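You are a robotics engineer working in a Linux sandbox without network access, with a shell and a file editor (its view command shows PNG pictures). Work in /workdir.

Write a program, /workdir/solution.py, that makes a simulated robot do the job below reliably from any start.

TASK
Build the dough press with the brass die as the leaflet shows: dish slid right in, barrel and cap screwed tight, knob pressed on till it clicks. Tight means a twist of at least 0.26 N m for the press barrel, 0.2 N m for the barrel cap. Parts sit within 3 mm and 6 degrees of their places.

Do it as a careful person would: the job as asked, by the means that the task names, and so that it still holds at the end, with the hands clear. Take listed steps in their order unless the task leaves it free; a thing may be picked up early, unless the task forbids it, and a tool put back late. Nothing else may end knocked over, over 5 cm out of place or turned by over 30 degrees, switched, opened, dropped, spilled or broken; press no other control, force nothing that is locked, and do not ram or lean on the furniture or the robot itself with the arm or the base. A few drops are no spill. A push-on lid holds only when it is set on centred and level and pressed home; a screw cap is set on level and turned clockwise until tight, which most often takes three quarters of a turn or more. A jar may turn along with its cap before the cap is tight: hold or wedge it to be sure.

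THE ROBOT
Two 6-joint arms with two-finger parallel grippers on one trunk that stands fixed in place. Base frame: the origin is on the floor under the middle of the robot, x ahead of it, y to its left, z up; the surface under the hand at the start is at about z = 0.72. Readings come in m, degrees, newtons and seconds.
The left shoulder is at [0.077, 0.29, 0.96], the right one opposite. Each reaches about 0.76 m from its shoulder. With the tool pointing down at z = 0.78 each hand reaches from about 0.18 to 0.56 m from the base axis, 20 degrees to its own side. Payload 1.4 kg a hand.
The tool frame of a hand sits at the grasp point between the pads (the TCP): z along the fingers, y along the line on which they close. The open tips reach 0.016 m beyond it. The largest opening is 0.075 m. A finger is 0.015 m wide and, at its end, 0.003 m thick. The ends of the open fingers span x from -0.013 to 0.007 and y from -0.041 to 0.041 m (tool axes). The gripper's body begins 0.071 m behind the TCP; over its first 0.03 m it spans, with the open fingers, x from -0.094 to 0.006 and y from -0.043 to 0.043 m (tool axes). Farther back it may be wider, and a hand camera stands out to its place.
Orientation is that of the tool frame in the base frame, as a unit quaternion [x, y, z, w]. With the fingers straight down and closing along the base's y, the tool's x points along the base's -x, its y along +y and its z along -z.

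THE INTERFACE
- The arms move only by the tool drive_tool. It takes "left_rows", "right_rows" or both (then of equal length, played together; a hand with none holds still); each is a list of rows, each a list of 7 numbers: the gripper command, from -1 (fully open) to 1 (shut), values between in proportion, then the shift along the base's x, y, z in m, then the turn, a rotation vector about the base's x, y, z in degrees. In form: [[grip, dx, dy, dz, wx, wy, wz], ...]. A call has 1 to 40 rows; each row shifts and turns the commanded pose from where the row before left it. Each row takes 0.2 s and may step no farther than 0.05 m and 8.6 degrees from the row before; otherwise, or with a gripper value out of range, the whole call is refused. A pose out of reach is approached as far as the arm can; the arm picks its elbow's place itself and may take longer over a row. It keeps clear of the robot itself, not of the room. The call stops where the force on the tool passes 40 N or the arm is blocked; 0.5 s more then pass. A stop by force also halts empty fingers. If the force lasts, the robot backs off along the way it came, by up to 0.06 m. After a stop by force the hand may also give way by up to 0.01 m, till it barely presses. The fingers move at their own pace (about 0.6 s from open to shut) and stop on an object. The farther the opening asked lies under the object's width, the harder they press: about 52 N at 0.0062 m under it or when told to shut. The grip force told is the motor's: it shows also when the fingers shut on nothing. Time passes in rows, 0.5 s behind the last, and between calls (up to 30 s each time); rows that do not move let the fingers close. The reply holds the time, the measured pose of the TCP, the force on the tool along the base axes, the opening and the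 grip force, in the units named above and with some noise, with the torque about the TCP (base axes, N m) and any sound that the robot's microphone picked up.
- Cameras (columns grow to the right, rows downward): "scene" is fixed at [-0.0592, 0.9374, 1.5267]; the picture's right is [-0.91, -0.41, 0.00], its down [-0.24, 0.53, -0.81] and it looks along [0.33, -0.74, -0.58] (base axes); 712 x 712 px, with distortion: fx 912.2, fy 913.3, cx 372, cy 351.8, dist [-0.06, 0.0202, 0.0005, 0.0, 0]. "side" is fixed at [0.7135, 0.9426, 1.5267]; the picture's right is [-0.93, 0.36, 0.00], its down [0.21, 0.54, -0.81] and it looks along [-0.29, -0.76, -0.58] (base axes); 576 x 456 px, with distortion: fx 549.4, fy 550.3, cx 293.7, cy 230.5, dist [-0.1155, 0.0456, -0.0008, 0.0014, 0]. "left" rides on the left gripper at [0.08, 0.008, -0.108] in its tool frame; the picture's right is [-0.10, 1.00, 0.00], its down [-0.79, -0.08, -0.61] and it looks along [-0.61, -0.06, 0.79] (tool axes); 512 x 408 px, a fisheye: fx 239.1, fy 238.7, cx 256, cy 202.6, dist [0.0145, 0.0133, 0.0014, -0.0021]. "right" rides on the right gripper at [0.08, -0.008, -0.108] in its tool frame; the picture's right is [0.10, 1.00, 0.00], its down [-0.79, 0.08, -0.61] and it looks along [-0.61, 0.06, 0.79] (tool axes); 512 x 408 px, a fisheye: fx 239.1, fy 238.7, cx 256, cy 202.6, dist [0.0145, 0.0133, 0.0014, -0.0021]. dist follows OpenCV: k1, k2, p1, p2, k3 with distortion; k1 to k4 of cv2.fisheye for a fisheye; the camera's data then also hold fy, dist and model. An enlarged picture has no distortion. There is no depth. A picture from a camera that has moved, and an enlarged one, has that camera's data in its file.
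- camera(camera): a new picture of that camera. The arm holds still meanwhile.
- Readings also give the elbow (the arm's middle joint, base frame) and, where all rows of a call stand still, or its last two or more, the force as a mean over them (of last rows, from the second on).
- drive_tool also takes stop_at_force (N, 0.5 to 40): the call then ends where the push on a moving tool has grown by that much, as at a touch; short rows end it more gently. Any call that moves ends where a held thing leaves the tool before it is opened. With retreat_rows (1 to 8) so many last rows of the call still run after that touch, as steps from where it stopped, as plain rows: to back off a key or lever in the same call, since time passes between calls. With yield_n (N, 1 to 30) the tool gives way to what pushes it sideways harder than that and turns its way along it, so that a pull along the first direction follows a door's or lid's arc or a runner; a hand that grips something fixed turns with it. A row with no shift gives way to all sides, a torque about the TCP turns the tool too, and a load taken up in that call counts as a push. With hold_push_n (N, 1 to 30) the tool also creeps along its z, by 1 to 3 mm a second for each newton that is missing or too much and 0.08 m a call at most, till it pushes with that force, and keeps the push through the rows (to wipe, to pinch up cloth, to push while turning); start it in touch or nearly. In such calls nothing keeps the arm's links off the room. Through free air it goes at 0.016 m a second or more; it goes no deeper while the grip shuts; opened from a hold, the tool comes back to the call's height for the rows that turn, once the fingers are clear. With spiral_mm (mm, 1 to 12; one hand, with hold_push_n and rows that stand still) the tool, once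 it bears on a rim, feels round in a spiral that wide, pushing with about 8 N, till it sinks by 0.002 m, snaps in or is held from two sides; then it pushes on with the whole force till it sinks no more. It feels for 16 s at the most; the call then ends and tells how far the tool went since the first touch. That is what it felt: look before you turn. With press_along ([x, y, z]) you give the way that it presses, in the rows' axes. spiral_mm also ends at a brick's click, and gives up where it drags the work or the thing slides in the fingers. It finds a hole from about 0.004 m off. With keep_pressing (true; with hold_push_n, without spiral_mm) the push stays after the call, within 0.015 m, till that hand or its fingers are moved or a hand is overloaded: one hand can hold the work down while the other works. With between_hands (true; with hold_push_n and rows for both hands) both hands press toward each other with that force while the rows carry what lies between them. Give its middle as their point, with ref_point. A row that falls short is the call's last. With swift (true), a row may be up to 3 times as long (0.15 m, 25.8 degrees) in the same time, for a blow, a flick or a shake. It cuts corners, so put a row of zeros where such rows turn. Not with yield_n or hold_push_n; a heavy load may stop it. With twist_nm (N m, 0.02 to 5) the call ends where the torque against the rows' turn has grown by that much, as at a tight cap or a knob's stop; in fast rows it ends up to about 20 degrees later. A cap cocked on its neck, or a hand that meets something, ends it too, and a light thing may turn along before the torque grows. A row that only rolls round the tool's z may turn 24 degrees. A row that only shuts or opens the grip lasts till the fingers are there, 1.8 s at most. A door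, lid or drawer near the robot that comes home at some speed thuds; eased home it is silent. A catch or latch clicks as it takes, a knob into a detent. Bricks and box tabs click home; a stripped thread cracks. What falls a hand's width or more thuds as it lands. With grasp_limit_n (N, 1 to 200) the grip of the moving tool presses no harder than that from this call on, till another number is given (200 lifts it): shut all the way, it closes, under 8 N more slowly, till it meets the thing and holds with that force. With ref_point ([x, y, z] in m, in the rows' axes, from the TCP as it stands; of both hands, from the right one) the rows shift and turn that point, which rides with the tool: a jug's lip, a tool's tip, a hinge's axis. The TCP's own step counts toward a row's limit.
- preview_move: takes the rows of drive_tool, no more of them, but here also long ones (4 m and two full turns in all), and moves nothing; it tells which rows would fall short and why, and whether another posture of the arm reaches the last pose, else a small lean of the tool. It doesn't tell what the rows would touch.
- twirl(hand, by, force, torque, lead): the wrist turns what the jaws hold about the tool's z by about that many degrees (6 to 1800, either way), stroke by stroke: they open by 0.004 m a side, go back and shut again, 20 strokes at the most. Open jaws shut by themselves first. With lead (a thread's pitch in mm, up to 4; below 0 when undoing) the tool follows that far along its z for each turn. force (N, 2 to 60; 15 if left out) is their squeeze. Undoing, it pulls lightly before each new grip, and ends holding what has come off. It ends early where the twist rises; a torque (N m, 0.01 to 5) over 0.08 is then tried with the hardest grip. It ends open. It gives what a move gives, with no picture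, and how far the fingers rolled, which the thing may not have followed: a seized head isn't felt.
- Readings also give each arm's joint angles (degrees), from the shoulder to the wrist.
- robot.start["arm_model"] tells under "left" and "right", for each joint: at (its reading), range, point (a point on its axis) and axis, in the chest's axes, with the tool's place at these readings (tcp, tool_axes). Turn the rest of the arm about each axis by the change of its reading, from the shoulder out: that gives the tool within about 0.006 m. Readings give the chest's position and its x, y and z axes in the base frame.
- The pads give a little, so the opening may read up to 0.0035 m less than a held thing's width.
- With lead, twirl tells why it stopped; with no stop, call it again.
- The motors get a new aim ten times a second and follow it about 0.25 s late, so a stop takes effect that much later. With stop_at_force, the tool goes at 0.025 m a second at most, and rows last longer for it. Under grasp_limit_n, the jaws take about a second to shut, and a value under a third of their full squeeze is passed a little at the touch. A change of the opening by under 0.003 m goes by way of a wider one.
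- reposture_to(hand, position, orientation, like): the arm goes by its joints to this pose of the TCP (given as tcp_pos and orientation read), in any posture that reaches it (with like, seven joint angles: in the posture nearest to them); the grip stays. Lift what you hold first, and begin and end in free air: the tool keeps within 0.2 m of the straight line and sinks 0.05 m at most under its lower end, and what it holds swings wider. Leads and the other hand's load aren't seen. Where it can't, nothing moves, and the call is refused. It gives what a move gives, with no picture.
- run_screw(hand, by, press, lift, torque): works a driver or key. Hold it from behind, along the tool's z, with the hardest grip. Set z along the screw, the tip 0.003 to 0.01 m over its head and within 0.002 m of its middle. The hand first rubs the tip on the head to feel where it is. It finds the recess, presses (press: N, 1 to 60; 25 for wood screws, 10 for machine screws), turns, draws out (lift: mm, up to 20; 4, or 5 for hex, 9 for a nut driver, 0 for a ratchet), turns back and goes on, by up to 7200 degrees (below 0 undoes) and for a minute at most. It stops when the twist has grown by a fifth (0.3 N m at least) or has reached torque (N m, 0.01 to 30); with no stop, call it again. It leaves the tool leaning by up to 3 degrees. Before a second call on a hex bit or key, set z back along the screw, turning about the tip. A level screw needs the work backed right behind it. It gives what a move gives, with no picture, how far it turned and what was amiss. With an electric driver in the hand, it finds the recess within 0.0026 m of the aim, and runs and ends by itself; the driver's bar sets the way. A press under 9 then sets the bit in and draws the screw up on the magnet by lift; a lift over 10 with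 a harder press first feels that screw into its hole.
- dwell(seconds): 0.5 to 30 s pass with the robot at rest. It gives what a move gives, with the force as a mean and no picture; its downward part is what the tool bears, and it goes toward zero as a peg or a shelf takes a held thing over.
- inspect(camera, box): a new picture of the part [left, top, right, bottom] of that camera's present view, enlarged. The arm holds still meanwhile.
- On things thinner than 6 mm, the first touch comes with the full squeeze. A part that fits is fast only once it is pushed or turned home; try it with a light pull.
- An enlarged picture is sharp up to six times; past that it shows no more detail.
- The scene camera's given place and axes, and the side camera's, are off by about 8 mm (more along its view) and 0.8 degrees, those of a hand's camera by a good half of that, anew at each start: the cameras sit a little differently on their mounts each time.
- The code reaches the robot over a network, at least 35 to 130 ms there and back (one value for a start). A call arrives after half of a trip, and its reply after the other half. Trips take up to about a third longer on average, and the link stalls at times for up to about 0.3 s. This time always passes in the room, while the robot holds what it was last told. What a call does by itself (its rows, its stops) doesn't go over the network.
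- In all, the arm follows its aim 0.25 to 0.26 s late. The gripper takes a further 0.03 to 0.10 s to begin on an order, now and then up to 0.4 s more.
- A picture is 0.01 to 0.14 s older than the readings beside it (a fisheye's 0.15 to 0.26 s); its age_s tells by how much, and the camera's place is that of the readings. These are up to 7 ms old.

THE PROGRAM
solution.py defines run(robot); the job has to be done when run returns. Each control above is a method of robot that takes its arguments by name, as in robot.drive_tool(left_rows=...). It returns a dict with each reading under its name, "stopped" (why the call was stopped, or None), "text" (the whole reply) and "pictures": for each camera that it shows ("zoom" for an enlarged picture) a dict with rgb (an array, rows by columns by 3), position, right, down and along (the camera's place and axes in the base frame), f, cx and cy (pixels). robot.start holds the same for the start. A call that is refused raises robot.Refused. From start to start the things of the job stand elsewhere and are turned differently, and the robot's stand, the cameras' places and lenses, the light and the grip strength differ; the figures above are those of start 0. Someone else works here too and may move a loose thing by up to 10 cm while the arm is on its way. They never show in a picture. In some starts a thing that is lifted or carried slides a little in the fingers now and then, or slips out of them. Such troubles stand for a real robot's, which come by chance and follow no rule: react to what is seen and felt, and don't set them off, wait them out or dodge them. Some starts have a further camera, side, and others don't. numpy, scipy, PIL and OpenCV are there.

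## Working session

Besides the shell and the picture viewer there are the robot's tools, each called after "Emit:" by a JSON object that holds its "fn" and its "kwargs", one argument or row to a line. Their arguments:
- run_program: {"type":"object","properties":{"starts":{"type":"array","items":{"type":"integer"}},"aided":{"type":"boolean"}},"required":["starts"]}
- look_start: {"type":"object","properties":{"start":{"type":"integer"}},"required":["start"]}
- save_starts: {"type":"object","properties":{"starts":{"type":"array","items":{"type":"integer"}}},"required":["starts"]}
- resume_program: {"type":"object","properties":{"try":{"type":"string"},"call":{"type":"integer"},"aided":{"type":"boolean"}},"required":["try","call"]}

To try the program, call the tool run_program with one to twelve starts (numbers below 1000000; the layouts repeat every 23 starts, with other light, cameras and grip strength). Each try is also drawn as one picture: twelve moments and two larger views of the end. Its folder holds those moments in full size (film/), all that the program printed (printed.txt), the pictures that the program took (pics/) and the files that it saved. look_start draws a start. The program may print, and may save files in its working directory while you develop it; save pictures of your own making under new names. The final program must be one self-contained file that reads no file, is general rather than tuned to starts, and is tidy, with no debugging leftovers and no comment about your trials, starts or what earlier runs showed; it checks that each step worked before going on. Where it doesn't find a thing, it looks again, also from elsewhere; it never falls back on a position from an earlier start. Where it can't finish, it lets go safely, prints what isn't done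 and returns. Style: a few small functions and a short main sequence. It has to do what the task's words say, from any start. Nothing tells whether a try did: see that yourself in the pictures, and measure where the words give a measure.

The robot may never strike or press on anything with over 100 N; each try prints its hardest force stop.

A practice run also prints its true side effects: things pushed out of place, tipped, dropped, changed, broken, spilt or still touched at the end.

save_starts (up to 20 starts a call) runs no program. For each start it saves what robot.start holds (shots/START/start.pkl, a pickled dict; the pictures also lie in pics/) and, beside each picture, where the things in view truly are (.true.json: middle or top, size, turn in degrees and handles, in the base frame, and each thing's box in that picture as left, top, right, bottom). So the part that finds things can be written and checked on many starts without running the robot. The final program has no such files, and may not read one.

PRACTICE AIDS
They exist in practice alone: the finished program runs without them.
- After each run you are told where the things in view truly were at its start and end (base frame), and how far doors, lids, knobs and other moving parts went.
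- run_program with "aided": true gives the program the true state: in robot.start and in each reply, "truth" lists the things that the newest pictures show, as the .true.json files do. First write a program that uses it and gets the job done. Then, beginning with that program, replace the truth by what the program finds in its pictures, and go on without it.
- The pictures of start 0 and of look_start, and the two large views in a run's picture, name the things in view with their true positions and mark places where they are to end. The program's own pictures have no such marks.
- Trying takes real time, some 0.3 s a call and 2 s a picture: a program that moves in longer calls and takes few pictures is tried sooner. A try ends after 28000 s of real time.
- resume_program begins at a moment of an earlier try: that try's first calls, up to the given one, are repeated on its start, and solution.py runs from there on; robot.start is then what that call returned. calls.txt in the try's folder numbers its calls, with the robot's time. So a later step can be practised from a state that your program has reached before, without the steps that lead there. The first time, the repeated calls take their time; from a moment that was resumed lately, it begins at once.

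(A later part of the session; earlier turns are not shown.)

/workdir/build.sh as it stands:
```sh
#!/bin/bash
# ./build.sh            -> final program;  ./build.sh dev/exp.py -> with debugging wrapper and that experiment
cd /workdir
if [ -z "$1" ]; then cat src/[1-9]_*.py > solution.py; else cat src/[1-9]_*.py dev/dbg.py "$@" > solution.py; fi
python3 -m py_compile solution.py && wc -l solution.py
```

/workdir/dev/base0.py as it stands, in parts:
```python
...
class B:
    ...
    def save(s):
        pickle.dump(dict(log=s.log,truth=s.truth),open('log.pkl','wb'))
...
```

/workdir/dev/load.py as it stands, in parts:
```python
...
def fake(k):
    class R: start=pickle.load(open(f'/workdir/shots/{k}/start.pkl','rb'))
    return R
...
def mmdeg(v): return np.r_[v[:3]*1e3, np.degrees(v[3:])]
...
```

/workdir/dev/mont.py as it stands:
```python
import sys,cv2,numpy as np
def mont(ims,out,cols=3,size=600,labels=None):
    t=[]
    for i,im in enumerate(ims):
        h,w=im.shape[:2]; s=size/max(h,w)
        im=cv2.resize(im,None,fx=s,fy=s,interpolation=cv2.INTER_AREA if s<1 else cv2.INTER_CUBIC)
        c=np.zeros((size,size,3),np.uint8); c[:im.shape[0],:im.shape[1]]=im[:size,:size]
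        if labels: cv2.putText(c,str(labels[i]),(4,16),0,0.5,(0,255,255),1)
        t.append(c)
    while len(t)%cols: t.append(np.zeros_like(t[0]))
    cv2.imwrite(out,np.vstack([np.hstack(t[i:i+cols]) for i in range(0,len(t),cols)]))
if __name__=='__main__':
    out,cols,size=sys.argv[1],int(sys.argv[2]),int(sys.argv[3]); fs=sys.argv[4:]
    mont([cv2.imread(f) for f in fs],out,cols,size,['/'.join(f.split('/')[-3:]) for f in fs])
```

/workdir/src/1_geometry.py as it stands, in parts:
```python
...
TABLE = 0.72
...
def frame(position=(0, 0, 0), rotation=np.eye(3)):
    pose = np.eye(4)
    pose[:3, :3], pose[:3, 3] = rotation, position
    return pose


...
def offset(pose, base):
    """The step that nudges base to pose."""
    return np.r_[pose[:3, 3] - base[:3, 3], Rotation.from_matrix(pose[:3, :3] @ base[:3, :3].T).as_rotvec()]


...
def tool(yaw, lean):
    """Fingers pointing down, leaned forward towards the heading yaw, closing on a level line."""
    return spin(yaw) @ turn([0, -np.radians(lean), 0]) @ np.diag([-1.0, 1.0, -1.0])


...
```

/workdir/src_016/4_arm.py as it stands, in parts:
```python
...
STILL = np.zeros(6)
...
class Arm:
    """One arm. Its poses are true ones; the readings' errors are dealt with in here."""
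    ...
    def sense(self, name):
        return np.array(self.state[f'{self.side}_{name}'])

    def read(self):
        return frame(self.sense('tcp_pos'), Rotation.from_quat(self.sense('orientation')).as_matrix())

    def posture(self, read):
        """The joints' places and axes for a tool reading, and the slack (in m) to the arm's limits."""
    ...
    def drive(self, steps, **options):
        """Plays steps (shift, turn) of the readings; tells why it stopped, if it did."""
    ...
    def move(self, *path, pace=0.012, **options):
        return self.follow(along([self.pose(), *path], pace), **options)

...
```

View /tmp/a.png

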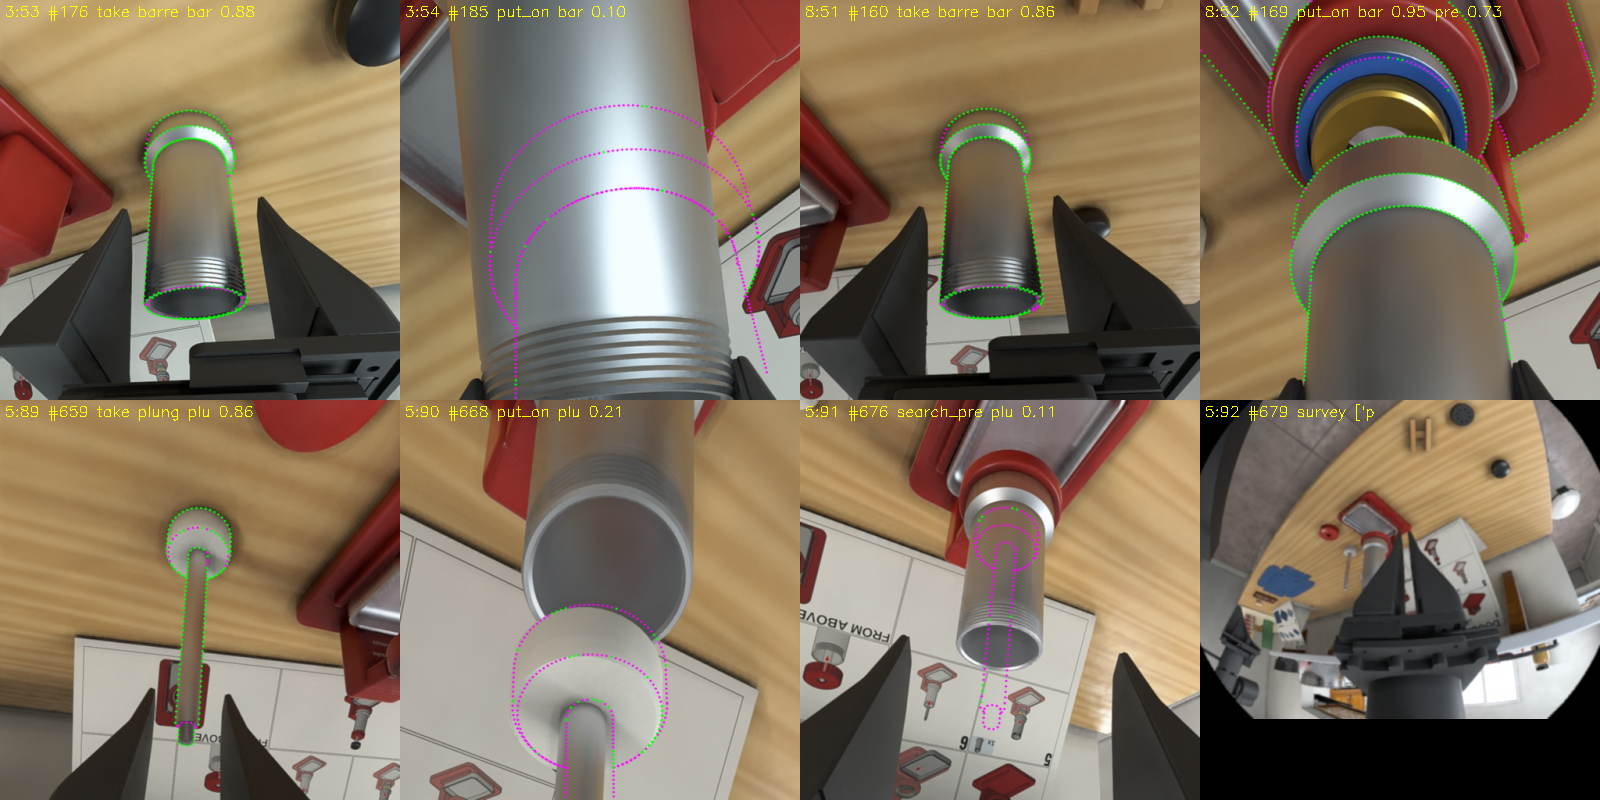

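```bash
cd /workdir && for k in "5 pic.66.fit" "8 pic.57.fit" "4 pic.44.fit" "4 pic.54.fit"; do set -- $k; grep -A7 "$2" runs/016_start$1/log.txt | grep '^#' | cut -c1-110; echo; done; sed -n 1,12p runs/016_start5/calls.txt | cut -c1-200
```

```text
#209 304.7 r n4  p [388.0, 112.1, 748.9] F [-1.8, -1.9, -0.2] T [0.0, -0.01, 0.01] gap 71.8 0.1  
#210 305.9 r n3  p [389.2, 113.9, 747.2] F [-0.7, -0.2, 1.1] T [0.01, 0.01, 0.02] gap 71.8 0.1  
#211 307.2 r n3  p [389.5, 113.2, 745.8] F [-0.8, -1.6, 0.9] T [0.02, -0.03, -0.03] gap 71.8 0.0  
#212 308.4 r n3  p [388.0, 112.1, 743.6] F [0.0, -0.2, -0.5] T [0.0, 0.0, -0.01] gap 71.8 0.2  
#213 309.6 r n3  p [387.6, 112.3, 741.2] F [-0.7, -1.5, 0.0] T [0.02, -0.01, 0.01] gap 71.8 0.0  
#214 311.4 r n3 {'grasp_limit_n': 20} p [385.7, 113.4, 740.8] F [-0.7, -1.5, 3.8] T [-0.01, -0.01, 0.02] gap 4
#215 313.2 r n6  p [385.9, 110.6, 759.8] F [-0.3, 1.0, -0.3] T [-0.01, 0.01, -0.01] gap 49.4 15.6  

#269 428.4 l n4  p [507.8, -42.4, 829.9] F [-0.5, 1.6, 0.4] T [0.0, 0.01, 0.04] gap 33.7 0.0  
#270 429.5 l n3  p [510.7, -45.1, 832.2] F [-1.5, 1.4, 1.0] T [-0.03, -0.01, -0.04] gap 33.7 0.1  
#271 430.7 l n3  p [510.6, -45.1, 832.2] F [0.3, -0.2, 0.8] T [-0.02, 0.03, 0.0] gap 33.7 0.1  
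#272 431.8 l n3  p [509.8, -44.1, 830.2] F [0.6, -0.1, 0.1] T [-0.02, -0.01, -0.04] gap 33.7 0.1  
#273 433.0 l n3  p [508.8, -42.2, 827.0] F [2.0, -1.3, -0.3] T [0.0, 0.0, 0.0] gap 33.7 0.0  
#274 434.9 l n3 {'grasp_limit_n': 50} p [507.8, -41.7, 827.1] F [-2.0, 1.1, 0.7] T [-0.02, -0.05, -0.02] gap 1
#275 436.7 l n6  p [506.8, -41.3, 843.1] F [-0.3, -0.6, -1.1] T [-0.01, -0.01, -0.01] gap 10.9 46.0  

#173 230.0 r n4  p [473.1, 77.3, 738.6] F [-0.9, 0.8, 0.7] T [-0.01, 0.03, 0.01] gap 62.3 0.1  
#174 231.1 r n3  p [472.0, 75.7, 736.0] F [-0.8, -1.2, -0.2] T [0.05, -0.02, 0.0] gap 62.3 0.2  
#175 232.3 r n3  p [472.7, 75.9, 735.9] F [-0.2, 0.3, -0.3] T [-0.01, -0.02, 0.01] gap 62.3 0.0  
#176 233.4 r n3  p [472.3, 75.5, 735.4] F [1.4, 1.4, 0.8] T [0.02, 0.03, 0.01] gap 62.3 0.0  
#177 234.6 r n3  p [472.3, 75.6, 735.5] F [1.0, 1.0, 0.5] T [-0.04, -0.03, 0.01] gap 62.3 0.2  
#178 236.9 r n3 {'grasp_limit_n': 25} p [471.8, 74.7, 736.2] F [-0.5, 0.4, 0.7] T [-0.03, -0.03, 0.0] gap 39.0
#179 238.7 r n6  p [468.7, 71.9, 751.8] F [0.2, 0.2, -0.8] T [0.03, -0.01, 0.0] gap 39.0 23.3  

#374 493.5 r n4  p [480.1, 78.6, 734.9] F [-0.8, -0.1, 0.7] T [-0.03, 0.04, 0.01] gap 62.1 0.1  
#375 494.6 r n3  p [481.2, 80.1, 735.7] F [-1.2, -0.3, -0.2] T [0.02, 0.01, -0.03] gap 62.1 0.2  
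#376 495.8 r n3  p [481.3, 80.1, 735.7] F [-1.1, 0.0, 0.3] T [0.03, -0.03, -0.03] gap 62.1 0.1  
#377 496.9 r n3  p [481.3, 80.1, 735.7] F [0.6, 0.4, 0.2] T [0.0, 0.0, 0.0] gap 62.1 0.0  
#378 498.1 r n3  p [480.0, 79.0, 734.0] F [-0.4, 0.2, -0.4] T [0.01, 0.0, 0.05] gap 62.1 0.0  
#379 500.4 r n3 {'grasp_limit_n': 25} p [480.8, 79.1, 735.1] F [1.0, 0.6, 0.4] T [-0.04, 0.01, -0.02] gap 39.0
#380 502.2 r n6  p [476.7, 74.9, 749.5] F [1.1, -0.1, -2.2] T [0.01, 0.01, 0.03] gap 39.0 21.6  

1 2.2 s drive_tool
2 5.5 s drive_tool
3 5.7 s camera
4 6.0 s inspect
5 10.6 s drive_tool
6 10.7 s inspect
7 10.9 s inspect
8 13.6 s drive_tool
9 13.7 s inspect
10 13.9 s inspect
11 16.6 s drive_tool
12 16.7 s inspect
```

```bash
cd /workdir && cat > dev/e9.py <<'EOF'
def run(robot):
    rng=np.random.default_rng(1); out=[]
    arm=Arm(robot,'right')
    for spot,yaw,lean in (((.47,0,TABLE+.26),40,25),((.36,-.25,TABLE+.22),-20,20)):
        arm.move(frame(spot,tool(yaw,lean)),pace=.03); seq=[(np.zeros(6),arm.read(),arm.sense('joint angles'),arm.sense('contact_force'))]; total=np.zeros(6)
        for k in range(45):
            if k%3==0: d=np.r_[rng.normal(size=3)*1.6e-3,np.radians(rng.normal(size=3)*.35)]-.08*total
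            total+=d; arm.drive([d,STILL,STILL]); seq.append((d,arm.read(),arm.sense('joint angles'),arm.sense('contact_force')))
        out.append(seq)
    pickle.dump(out,open('play.pkl','wb'))
EOF
./build.sh dev/e9.py
```

```text
1321 solution.py
```

Emit:
{"fn": "run_program", "kwargs": {
  "starts": [1,2,3],
  "aided": true
}}

```text
start 1: the program ran to its end; ended at 113 s after 92 calls; force stops 0; side effects: none; picture: runs/017_start1/film.png
truly, at the start (base frame, m): press stand middle [0.489, 0.026, 0.762], turned 85.0 degrees; catch dish middle [0.495, -0.3, 0.729], turned -77.0 degrees; stick die middle [0.432, 0.138, 0.726], turned -20.0 degrees; press gasket middle [0.508, 0.229, 0.734], turned -96.0 degrees; press plunger middle [0.42, -0.09, 0.787], turned -95.0 degrees; press barrel middle [0.527, 0.142, 0.774], turned -97.0 degrees; barrel cap middle [0.445, -0.176, 0.728], turned -77.0 degrees; palm knob middle [0.687, 0.228, 0.732], turned 150.0 degrees; noodle die middle [0.44, 0.295, 0.726], turned -90.0 degrees; blue tray left inner wall middle [0.52, -0.438, 0.721], turned to 0.0 degrees (shut 90.0, open 0.0); blue tray left front ear middle [0.431, -0.491, 0.721], turned to 0.0 degrees (shut 90.0, open 0.0); blue tray left wall top middle [0.52, -0.465, 0.721], turned to 0.0 degrees (shut 90.0, open 0.0); gasket rest middle [0.508, 0.229, 0.726], turned -96.0 degrees; blue tray left outer wall middle [0.52, -0.493, 0.721], turned to 0.0 degrees (shut 90.0, open 0.0); leaflet middle [0.755, -0.087, 0.853], turned -78.0 degrees
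truly, at the end (base frame, m): press stand middle [0.489, 0.026, 0.762], turned 85.0 degrees; catch dish middle [0.495, -0.3, 0.729], turned -77.0 degrees; stick die middle [0.432, 0.138, 0.726], turned -20.0 degrees; press gasket middle [0.508, 0.229, 0.734], turned -96.0 degrees; press plunger middle [0.42, -0.09, 0.787], turned -95.0 degrees; press barrel middle [0.527, 0.142, 0.774], turned -97.0 degrees; barrel cap middle [0.445, -0.176, 0.728], turned -77.0 degrees; palm knob middle [0.687, 0.228, 0.732], turned 150.0 degrees; blue tray left inner wall middle [0.52, -0.438, 0.721], turned to 0.0 degrees (shut 90.0, open 0.0); blue tray left front ear middle [0.431, -0.491, 0.721], turned to 0.0 degrees (shut 90.0, open 0.0); noodle die middle [0.44, 0.295, 0.726], turned -90.0 degrees; blue tray left wall top middle [0.52, -0.465, 0.721], turned to 0.0 degrees (shut 90.0, open 0.0); blue tray left outer wall middle [0.52, -0.493, 0.721], turned to 0.0 degrees (shut 90.0, open 0.0); gasket rest middle [0.508, 0.229, 0.726], turned -96.0 degrees; blue tray left back ear middle [0.609, -0.491, 0.721], turned to 0.0 degrees (shut 90.0, open 0.0); blue tray front wall middle [0.429, -0.62, 0.721], turned to 0.0 degrees (shut 90.0, open 0.0)
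truly, parts that move: blue tray left inner wall turns from 90 (shut) to 0 (open) degrees: 0 at the start, 0 to 0 on the way, 0 at the end; blue tray left front ear turns from 90 (shut) to 0 (open) degrees: 0 at the start, 0 to 0 on the way, 0 at the end; blue tray left wall top turns from 90 (shut) to 0 (open) degrees: 0 at the start, 0 to 0 on the way, 0 at the end; blue tray left outer wall turns from 90 (shut) to 0 (open) degrees: 0 at the start, 0 to 0 on the way, 0 at the end; blue tray left back ear turns from 90 (shut) to 0 (open) degrees: 0 at the start, 0 to 0 on the way, 0 at the end; blue tray front wall turns from 90 (shut) to 0 (open) degrees: 0 at the start, 0 to 0 on the way, 0 at the end

start 2: the program ran to its end; ended at 109 s after 92 calls; force stops 0; side effects: none; picture: runs/017_start2/film.png
truly, at the start (base frame, m): press stand middle [0.421, 0.004, 0.762], turned -103.0 degrees; catch dish middle [0.415, -0.295, 0.729], turned -90.0 degrees; stick die middle [0.366, 0.129, 0.726], turned -14.0 degrees; press gasket middle [0.352, 0.224, 0.734], turned -79.0 degrees; press plunger middle [0.425, -0.168, 0.787], turned -36.0 degrees; press barrel middle [0.447, 0.144, 0.774], turned -151.0 degrees; barrel cap middle [0.33, -0.192, 0.728], turned 126.0 degrees; palm knob middle [0.493, 0.277, 0.732], turned -153.0 degrees; gasket rest middle [0.352, 0.224, 0.726], turned -79.0 degrees; leaflet middle [0.625, -0.079, 0.853], turned -90.0 degrees; noodle die middle [0.34, 0.295, 0.726], turned -90.0 degrees; blue tray left inner wall middle [0.42, -0.438, 0.721], turned to 0.0 degrees (shut 90.0, open 0.0); blue tray left wall top middle [0.42, -0.465, 0.721], turned to 0.0 degrees (shut 90.0, open 0.0); egg middle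 [0.707, -0.153, 1.076], turned 17.0 degrees; side plate middle [0.715, -0.15, 1.06], turned 90.0 degrees; blue tray left front ear middle [0.331, -0.491, 0.721], turned to 0.0 degrees (shut 90.0, open 0.0)
truly, at the end (base frame, m): press stand middle [0.421, 0.004, 0.762], turned -103.0 degrees; catch dish middle [0.415, -0.295, 0.729], turned -90.0 degrees; stick die middle [0.366, 0.129, 0.726], turned -14.0 degrees; press gasket middle [0.352, 0.224, 0.734], turned -79.0 degrees; press plunger middle [0.425, -0.168, 0.787], turned -36.0 degrees; press barrel middle [0.447, 0.144, 0.774], turned -151.0 degrees; barrel cap middle [0.33, -0.192, 0.728], turned 126.0 degrees; palm knob middle [0.493, 0.277, 0.732], turned -153.0 degrees; blue tray left inner wall middle [0.42, -0.438, 0.721], turned to 0.0 degrees (shut 90.0, open 0.0); blue tray left wall top middle [0.42, -0.465, 0.721], turned to 0.0 degrees (shut 90.0, open 0.0); gasket rest middle [0.352, 0.224, 0.726], turned -79.0 degrees; blue tray left front ear middle [0.331, -0.491, 0.721], turned to 0.0 degrees (shut 90.0, open 0.0); blue tray left outer wall middle [0.42, -0.493, 0.721], turned to 0.0 degrees (shut 90.0, open 0.0); leaflet middle [0.625, -0.079, 0.853], turned -90.0 degrees; noodle die middle [0.34, 0.295, 0.726], turned -90.0 degrees; blue tray left back ear middle [0.509, -0.491, 0.721], turned to 0.0 degrees (shut 90.0, open 0.0)
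truly, parts that move: blue tray left inner wall turns from 90 (shut) to 0 (open) degrees: 0 at the start, 0 to 0 on the way, 0 at the end; blue tray left wall top turns from 90 (shut) to 0 (open) degrees: 0 at the start, 0 to 0 on the way, 0 at the end; blue tray left front ear turns from 90 (shut) to 0 (open) degrees: 0 at the start, 0 to 0 on the way, 0 at the end; blue tray left outer wall turns from 90 (shut) to 0 (open) degrees: 0 at the start, 0 to 0 on the way, 0 at the end; blue tray left back ear turns from 90 (shut) to 0 (open) degrees: 0 at the start, 0 to 0 on the way, 0 at the end

start 3: the program ran to its end; ended at 110 s after 92 calls; force stops 0; side effects: none; picture: runs/017_start3/film.png
truly, at the start (base frame, m): press stand middle [0.457, 0.019, 0.762], turned 4.0 degrees; catch dish middle [0.376, -0.319, 0.729], turned -55.0 degrees; stick die middle [0.325, 0.117, 0.726], turned 149.0 degrees; press gasket middle [0.327, 0.21, 0.734], turned -56.0 degrees; press plunger middle [0.338, 0.024, 0.787], turned 117.0 degrees; press barrel middle [0.491, 0.17, 0.774], turned 72.0 degrees; barrel cap middle [0.395, -0.128, 0.728], turned 7.0 degrees; palm knob middle [0.448, 0.277, 0.732], turned 71.0 degrees; gasket rest middle [0.327, 0.21, 0.726], turned -56.0 degrees; noodle die middle [0.34, 0.295, 0.726], turned -90.0 degrees; leaflet middle [0.671, -0.061, 0.853], turned -84.0 degrees; blue tray left inner wall middle [0.42, -0.438, 0.721], turned to 0.0 degrees (shut 90.0, open 0.0); egg middle [0.707, -0.153, 1.076], turned 17.0 degrees; side plate middle [0.715, -0.15, 1.06], turned 90.0 degrees; blue tray left wall top middle [0.42, -0.465, 0.721], turned to 0.0 degrees (shut 90.0, open 0.0); trivet middle [0.73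, 0.22, 1.059], turned 90.0 degrees
truly, at the end (base frame, m): press stand middle [0.457, 0.019, 0.762], turned 4.0 degrees; catch dish middle [0.376, -0.319, 0.729], turned -55.0 degrees; stick die middle [0.325, 0.117, 0.726], turned 149.0 degrees; press gasket middle [0.327, 0.21, 0.734], turned -56.0 degrees; press plunger middle [0.338, 0.024, 0.787], turned 117.0 degrees; press barrel middle [0.491, 0.17, 0.774], turned 72.0 degrees; barrel cap middle [0.395, -0.128, 0.728], turned 7.0 degrees; palm knob middle [0.448, 0.277, 0.732], turned 71.0 degrees; gasket rest middle [0.327, 0.21, 0.726], turned -56.0 degrees; noodle die middle [0.34, 0.295, 0.726], turned -90.0 degrees; blue tray left inner wall middle [0.42, -0.438, 0.721], turned to 0.0 degrees (shut 90.0, open 0.0); blue tray left wall top middle [0.42, -0.465, 0.721], turned to 0.0 degrees (shut 90.0, open 0.0); blue tray left front ear middle [0.331, -0.491, 0.721], turned to 0.0 degrees (shut 90.0, open 0.0); blue tray left outer wall middle [0.42, -0.493, 0.721], turned to 0.0 degrees (shut 90.0, open 0.0); blue tray left back ear middle [0.509, -0.491, 0.721], turned to 0.0 degrees (shut 90.0, open 0.0); leaflet middle [0.671, -0.061, 0.853], turned -84.0 degrees
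truly, parts that move: blue tray left inner wall turns from 90 (shut) to 0 (open) degrees: 0 at the start, 0 to 0 on the way, 0 at the end; blue tray left wall top turns from 90 (shut) to 0 (open) degrees: 0 at the start, 0 to 0 on the way, 0 at the end; blue tray left front ear turns from 90 (shut) to 0 (open) degrees: 0 at the start, 0 to 0 on the way, 0 at the end; blue tray left outer wall turns from 90 (shut) to 0 (open) degrees: 0 at the start, 0 to 0 on the way, 0 at the end; blue tray left back ear turns from 90 (shut) to 0 (open) degrees: 0 at the start, 0 to 0 on the way, 0 at the end
```

```bash
cd /workdir && cat > dev/t.py <<'EOF'
exec(open('/workdir/dev/load.py').read())
from PIL import Image, ImageDraw
arm=Arm(fake(1),'right')
def jac(read):
    P,A,_=arm.posture(read); return np.array([np.r_[np.cross(a,read[:3,3]-p),a] for p,a in zip(P,A)]).T
im=Image.new('RGB',(1500,1000),'white'); d=ImageDraw.Draw(im); row=0
for k,w in ((1,0),(1,1),(2,0),(3,1)):
    seq=pickle.load(open(f'runs/017_start{k}/play.pkl','rb'))[w]
    C=np.cumsum([np.linalg.solve(jac(r),s) for s,r,_,_ in seq],0); Q=np.cumsum([np.zeros(6)]+[np.linalg.solve(jac(a[1]),offset(b[1],a[1])) for a,b in zip(seq,seq[1:])],0)
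    C,Q=np.degrees(C),np.degrees(Q); print(k,w,'play',np.ptp(C-Q,axis=0),'mm/deg',norm(jac(seq[0][1])[:3],axis=0)*17.5)
    for j in range(6):
        s=110/max(abs(C[:,j]-C[:,j].mean()).max(),1e-3)
        for X,c in ((C,'red'),(Q,'blue')): d.line([(j*250+i*5.3,row*250+125-(x-C[:,j].mean())*s) for i,x in enumerate(X[:,j])],fill=c)
        d.text((j*250,row*250),'j%d range %.2f'%(j,220/s),fill='black')
    row+=1
im.save('/tmp/a.png')
EOF
python3 dev/t.py
```

```text
1 0 play [0.7  3.   4.92 2.59 0.92 0.86] mm/deg [8.9  8.55 6.14 4.28 2.92 0.76]
1 1 play [0.92 1.06 1.17 1.13 1.52 1.08] mm/deg [5.33 5.   7.06 4.28 2.94 0.76]
2 0 play [0.4  3.08 5.18 3.14 1.02 0.7 ] mm/deg [8.84 8.5  6.09 4.28 2.92 0.76]
3 1 play [0.78 0.97 1.19 1.12 1.13 1.04] mm/deg [5.35 5.02 7.05 4.28 2.94 0.76]
```

View /tmp/a.png

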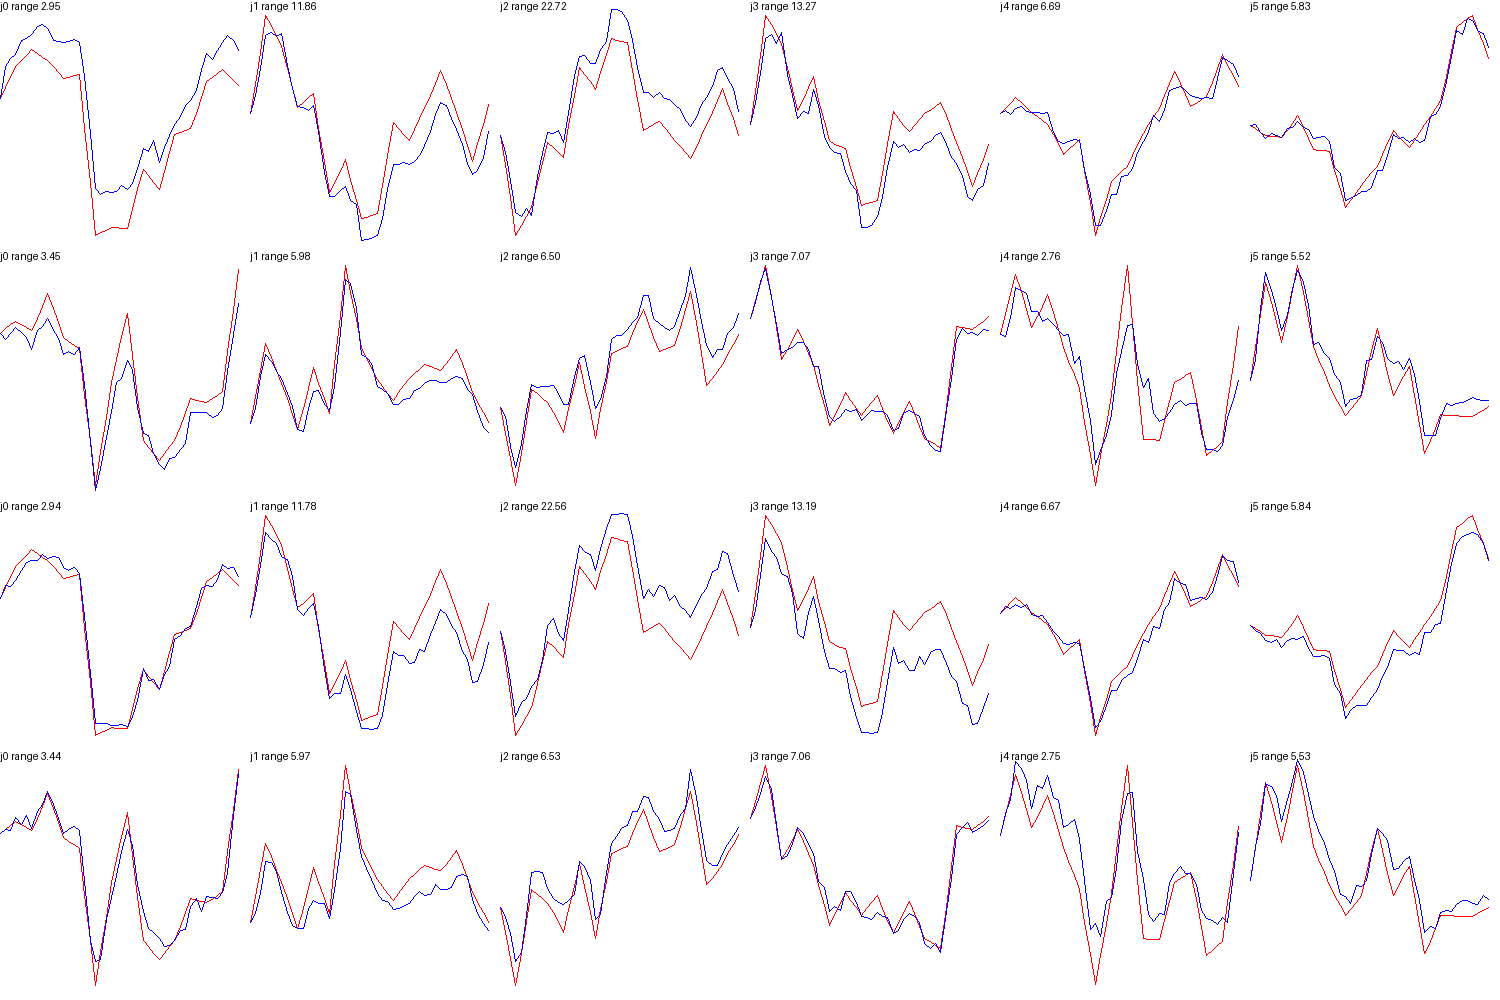

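```bash
cd /workdir && cat > dev/t.py <<'EOF'
exec(open('/workdir/dev/load.py').read())
for k,w in ((1,1),(2,0)):
    seq=pickle.load(open(f'runs/017_start{k}/play.pkl','rb'))[w]
    for i in range(1,16):
        print(mmdeg(seq[i][0]).round(1),mmdeg(offset(seq[i][1],seq[i-1][1])).round(1),(seq[i][2]-seq[i-1][2]).round(1))
    print()
for k in (1,2,3):
  for w in (0,1):
    seq=pickle.load(open(f'runs/017_start{k}/play.pkl','rb'))[w]
    E=np.array([mmdeg(offset(b[1],a[1])-b[0]) for a,b in zip(seq,seq[1:])]); print(k,w,[E[j::3,:3].std(0).round(1).tolist() for j in range(3)])
EOF
python3 dev/t.py | sed 's/  */ /g'
```

```text
[ 1.4 0.4 -0.2 -0.1 0.4 -0.8] [-0.7 -0.2 -0.9 0.1 0.6 -0.6] [ 0. 0.3 0. -0.3 0.5 0.1 0.6]
[ 1.4 0.4 -0.2 -0.1 0.4 -0.8] [ 1.7 0.9 -0.3 0. 0.4 -1.2] [ 0. 0.9 0. -0.8 0.6 0.2 1.2]
[ 1.4 0.4 -0.2 -0.1 0.4 -0.8] [ 1.3 0.3 -0.2 -0.2 0.2 -0.9] [ 0.1 0.6 0. -0.7 0.5 0.3 0.9]
[-0.6 -0. -2.2 0.1 -0.3 0.5] [ 0.4 -0.5 -2.1 -0. -0.3 0.4] [-0.1 -0.2 0. 0.8 -1. -0.1 -0.4]
[-0.6 -0. -2.2 0.1 -0.3 0.5] [-1.3 -0.9 -2.9 -0.1 -0.1 0.4] [-0.1 -0.3 0. 1. -0.9 -0.1 -0.5]
[-0.6 -0. -2.2 0.1 -0.3 0.5] [ 0.1 -0.7 -2.3 0.1 -0.3 0.4] [-0.1 -0.1 0. 0.6 -0.8 0. -0.5]
[-0.4 1. 2.5 0.1 -0.3 -0.5] [-0.1 1.8 2.4 0.2 -0.4 -0.1] [ 0.2 -0.5 0. 0. 0. -0.2 0.3]
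[-0.4 1. 2.5 0.1 -0.3 -0.5] [-0.1 1.2 1.6 0.4 -0.3 -0.5] [ 0.2 -0.3 0. 0. 0.1 0. 0.7]
[-0.4 1. 2.5 0.1 -0.3 -0.5] [-0.3 0.8 3. 0.2 -0.5 -0.3] [ 0. -0.6 0. 0. 0.2 0. 0.5]
[ 2.7 -0.5 -1.1 0. -0. 0.5] [ 0. -1. 0.2 -0. 0. 0.1] [-0.2 0. 0. 0. 0. -0.1 -0.4]
[ 2.7 -0.5 -1.1 0. -0. 0.5] [ 1.6 -0.5 -1.9 -0.1 0.3 0.4] [ 0. 0.5 0. -0.1 -0.2 0. -0.5]
[ 2.7 -0.5 -1.1 0. -0. 0.5] [ 3.7 -1.1 -0.4 -0.2 -0.3 0.7] [-0.3 0.6 0. -0.5 -0.5 -0.1 -0.9]
[-0.7 -0.2 -0.9 0.1 -0.3 0.3] [0. 0.2 0. 0. 0. 0. ] [0. 0. 0. 0. 0. 0. 0.]
[-0.7 -0.2 -0.9 0.1 -0.3 0.3] [-0.2 0.6 -1.7 0.3 -0.4 0.3] [ 0. -0.4 0. 0.9 -1.1 -0.3 -0.2]
[-0.7 -0.2 -0.9 0.1 -0.3 0.3] [-0.2 0.3 -1.5 -0.1 -0.2 0.2] [ 0.1 -0.2 0. 0.6 -0.6 0. -0.2]

[ 0.6 1.3 0.5 -0.5 0.3 0.2] [ 1.5 2.1 -0.5 -0.3 -0. 0.2] [ 0.2 1.1 0. -1.9 0.9 0.2 -0.1]
[ 0.6 1.3 0.5 -0.5 0.3 0.2] [ 0.9 0.6 1.2 -0.3 0.4 0.1] [ 0. 1.8 0. -3.6 2.3 0. -0.1]
[ 0.6 1.3 0.5 -0.5 0.3 0.2] [ 1. 1. 1.3 -0.4 0.2 0.2] [ 0. 1.9 0. -4. 2.4 0. -0.2]
[-1. 0.6 0.5 0.2 -0.1 0.2] [-1.5 0.7 -3.7 -0.2 0.3 0.2] [ 0.2 -0.5 0. 1.9 -1. 0. 0. ]
[-1. 0.6 0.5 0.2 -0.1 0.2] [-0.3 0.7 -0.2 0. -0.1 -0. ] [ 0.1 0. 0. -0.1 0. 0. 0. ]
[-1. 0.6 0.5 0.2 -0.1 0.2] [-0.2 0.9 0.7 0.4 -0.3 0.3] [ 0.1 -0.7 0. 1.2 -0.9 -0.1 -0.1]
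[-1.1 -0.7 -1. 0.3 -0. -0.2] [-1.2 -0.4 -1.9 -0.1 0.3 -0.1] [ 0. -0.5 0. 1.5 -0.8 -0.1 0.1]
[-1.1 -0.7 -1. 0.3 -0. -0.2] [-1.7 -0.4 -1.1 0. 0. 0. ] [ 0. -0.7 0. 1.4 -0.7 0. 0. ]
[-1.1 -0.7 -1. 0.3 -0. -0.2] [-0.9 -0.5 -1.5 0.5 -0.3 0.1] [ 0. -1.8 0. 3.7 -2.4 -0.3 0.1]
[-0.9 -0.7 0. -0.1 0.4 0.3] [-1.6 0.1 -0.9 0.1 0.3 0.1] [ 0. -0.4 0. 0.9 -0.4 -0.2 0.1]
[-0.9 -0.7 0. -0.1 0.4 0.3] [-1.2 -0.7 3.3 -0.2 0.3 0.3] [ 0. 0.7 0. -2.1 1.8 -0.1 -0.3]
[-0.9 -0.7 0. -0.1 0.4 0.3] [-0.9 -1.6 1. -0.2 0.4 0.1] [-0.1 0.1 0. -0.6 0.9 -0.2 -0.2]
[-3.8 -3.1 -0.3 -0.1 -0.1 -0. ] [-2.7 -2.3 -4.8 -0.3 0.4 -0. ] [-0.1 -1.1 0. 3. -1.4 0. 0. ]
[-3.8 -3.1 -0.3 -0.1 -0.1 -0. ] [-4.5 -3.1 0.2 0. -0.1 -0. ] [ 0. -2.3 0. 3.8 -1.7 0. 0. ]
[-3.8 -3.1 -0.3 -0.1 -0.1 -0. ] [-3.2 -3.1 0.3 0. 0. 0. ] [ 0. -1.4 0. 2.4 -0.9 0. -0.1]

1 0 [[1.0, 0.7, 2.1], [0.6, 0.7, 1.2], [0.6, 0.4, 1.4]]
1 1 [[1.2, 0.5, 0.7], [0.6, 0.6, 0.7], [0.8, 0.5, 0.8]]
2 0 [[0.6, 0.7, 2.7], [0.6, 0.6, 1.5], [0.7, 0.5, 0.9]]
2 1 [[1.4, 0.4, 1.2], [0.6, 0.3, 0.6], [0.9, 0.7, 0.5]]
3 0 [[0.7, 0.7, 3.2], [0.5, 0.4, 1.6], [0.4, 0.5, 0.8]]
3 1 [[1.4, 0.4, 0.9], [0.8, 0.6, 0.6], [1.0, 0.4, 0.9]]
```

```bash
cd /workdir && for k in 6 7 8; do python3 dev/sq.py 016_start$k "plan_round plunger" 200 | grep -v "^pic.* 0\.[0-3][0-9] moved" | awk '/check_home cap/{exit} /plan_|; L|STOP|TROUB/{print}' | cut -c1-260; echo; done
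```

```text
== plan_round plunger; cost plunger 1.2; -> ['right', 'lean 30 yaw 17', (22.48)]
pic 62 press 0.85 moved [0.1 -0.7 0.2 0.1 0.1 0.1]; L94.9 |sta [430,5,762] y18 t0 |plu [429,10,884] y74 t0 |plu [429,10,884] y74 t0
== plan_round cap; cost cap 0.8; -> ['right', 'lean 25 yaw 18', (21.29)]
pic 68 press 0.90 moved [-0.1 0.2 0.6 0.2 0.1 0.2]; L210.1; L184.8; L180.5 |sta [430,5,762] y18 t0 |cap [428,10,908] y-72 t0 |cap [428,10,908] y-72 t0
== plan_strokes cap; cost cap 2.4; -> [20, (88.97), (-11.02)]
#491 r n23 {twist_nm: 0.25} p [429,11,913] F [-0.8,-0.2,0.5] T [0.01,-0.02,-0.19] gap 53.9 54.3 STOP row 9 (right hand): the torque grew by the amount asked; row 9 (right hand): the t |sta [430,5,762] y18 t0 |cap [428,10,902] y-89 t0

== plan_round plunger; cost plunger 1.4; -> ['right', 'lean 35 yaw 18', (16.86)]
pic 64 press 0.92 moved [-0.1 -0.3 2.2 0.2 0.2 -1.3]; L177.1; L95.1 |sta [460,-30,762] y-90 t0 |plu [465,-29,882] y62 t0 |plu [465,-29,882] y62 t0
== plan_round cap; cost cap 1.1; -> ['right', 'lean 25 yaw 23', (11.64)]
pic 70 press 0.61 moved [0.6 0.3 0.3 0.3 -0.1 -0.2]; L235.6; L182.0 |sta [460,-30,762] y-90 t0 |cap [465,-30,908] y44 t0 |cap [465,-30,908] y44 t0
== plan_strokes cap; cost cap 2.5; -> [20, (84.63), (-15.36)]
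#464 r n23 {twist_nm: 0.25} p [462,-37,907] F [0.5,0.1,0.1] T [0.0,0.05,-0.08] gap 54.4 53.6 STOP row 10 (right hand): the torque grew by the amount asked; row 10 (right hand): the to |sta [460,-30,762] y-90 t0 |cap [465,-30,902] y27 t0

== plan_round plunger; cost plunger 1.4; -> ['left', 'lean 35 yaw -36', (11.18)]
TROUBLE the plunger does not sit in the fingers as it should
== set_down; L4.1
== plan_round plunger; cost plunger 1.4; -> ['left', 'lean 35 yaw -47', (11.48)]
pic 63 press 0.88 moved [0 0 0.4 0 -0.1 0.1]; L95.0 |sta [486,83,762] y-89 t0 |plu [492,84,882] y39 t0 |plu [492,84,882] y39 t0
== plan_round cap; cost cap 1.0; -> ['left', 'lean 25 yaw -43', (18.94)]
pic 69 press 0.90 moved [-1 -0.1 -0.4 0 0 0.1]; L209.6; L209.7; L180.5 |sta [486,83,762] y-89 t0 |cap [491,84,908] y-72 t0 |cap [491,84,908] y-72 t0
== plan_strokes cap; cost cap 2.5; -> [20, (25.66), (-74.33)]
#483 l n23 {twist_nm: 0.25} p [492,87,909] F [0.9,-0.8,1.7] T [0.11,-0.09,-0.18] gap 54.2 47.0 STOP row 5 (left hand): the torque grew by the amount asked; row 5 (left hand): the torq |sta [486,83,762] y-89 t0 |cap [491,84,902] y-73 t0
```

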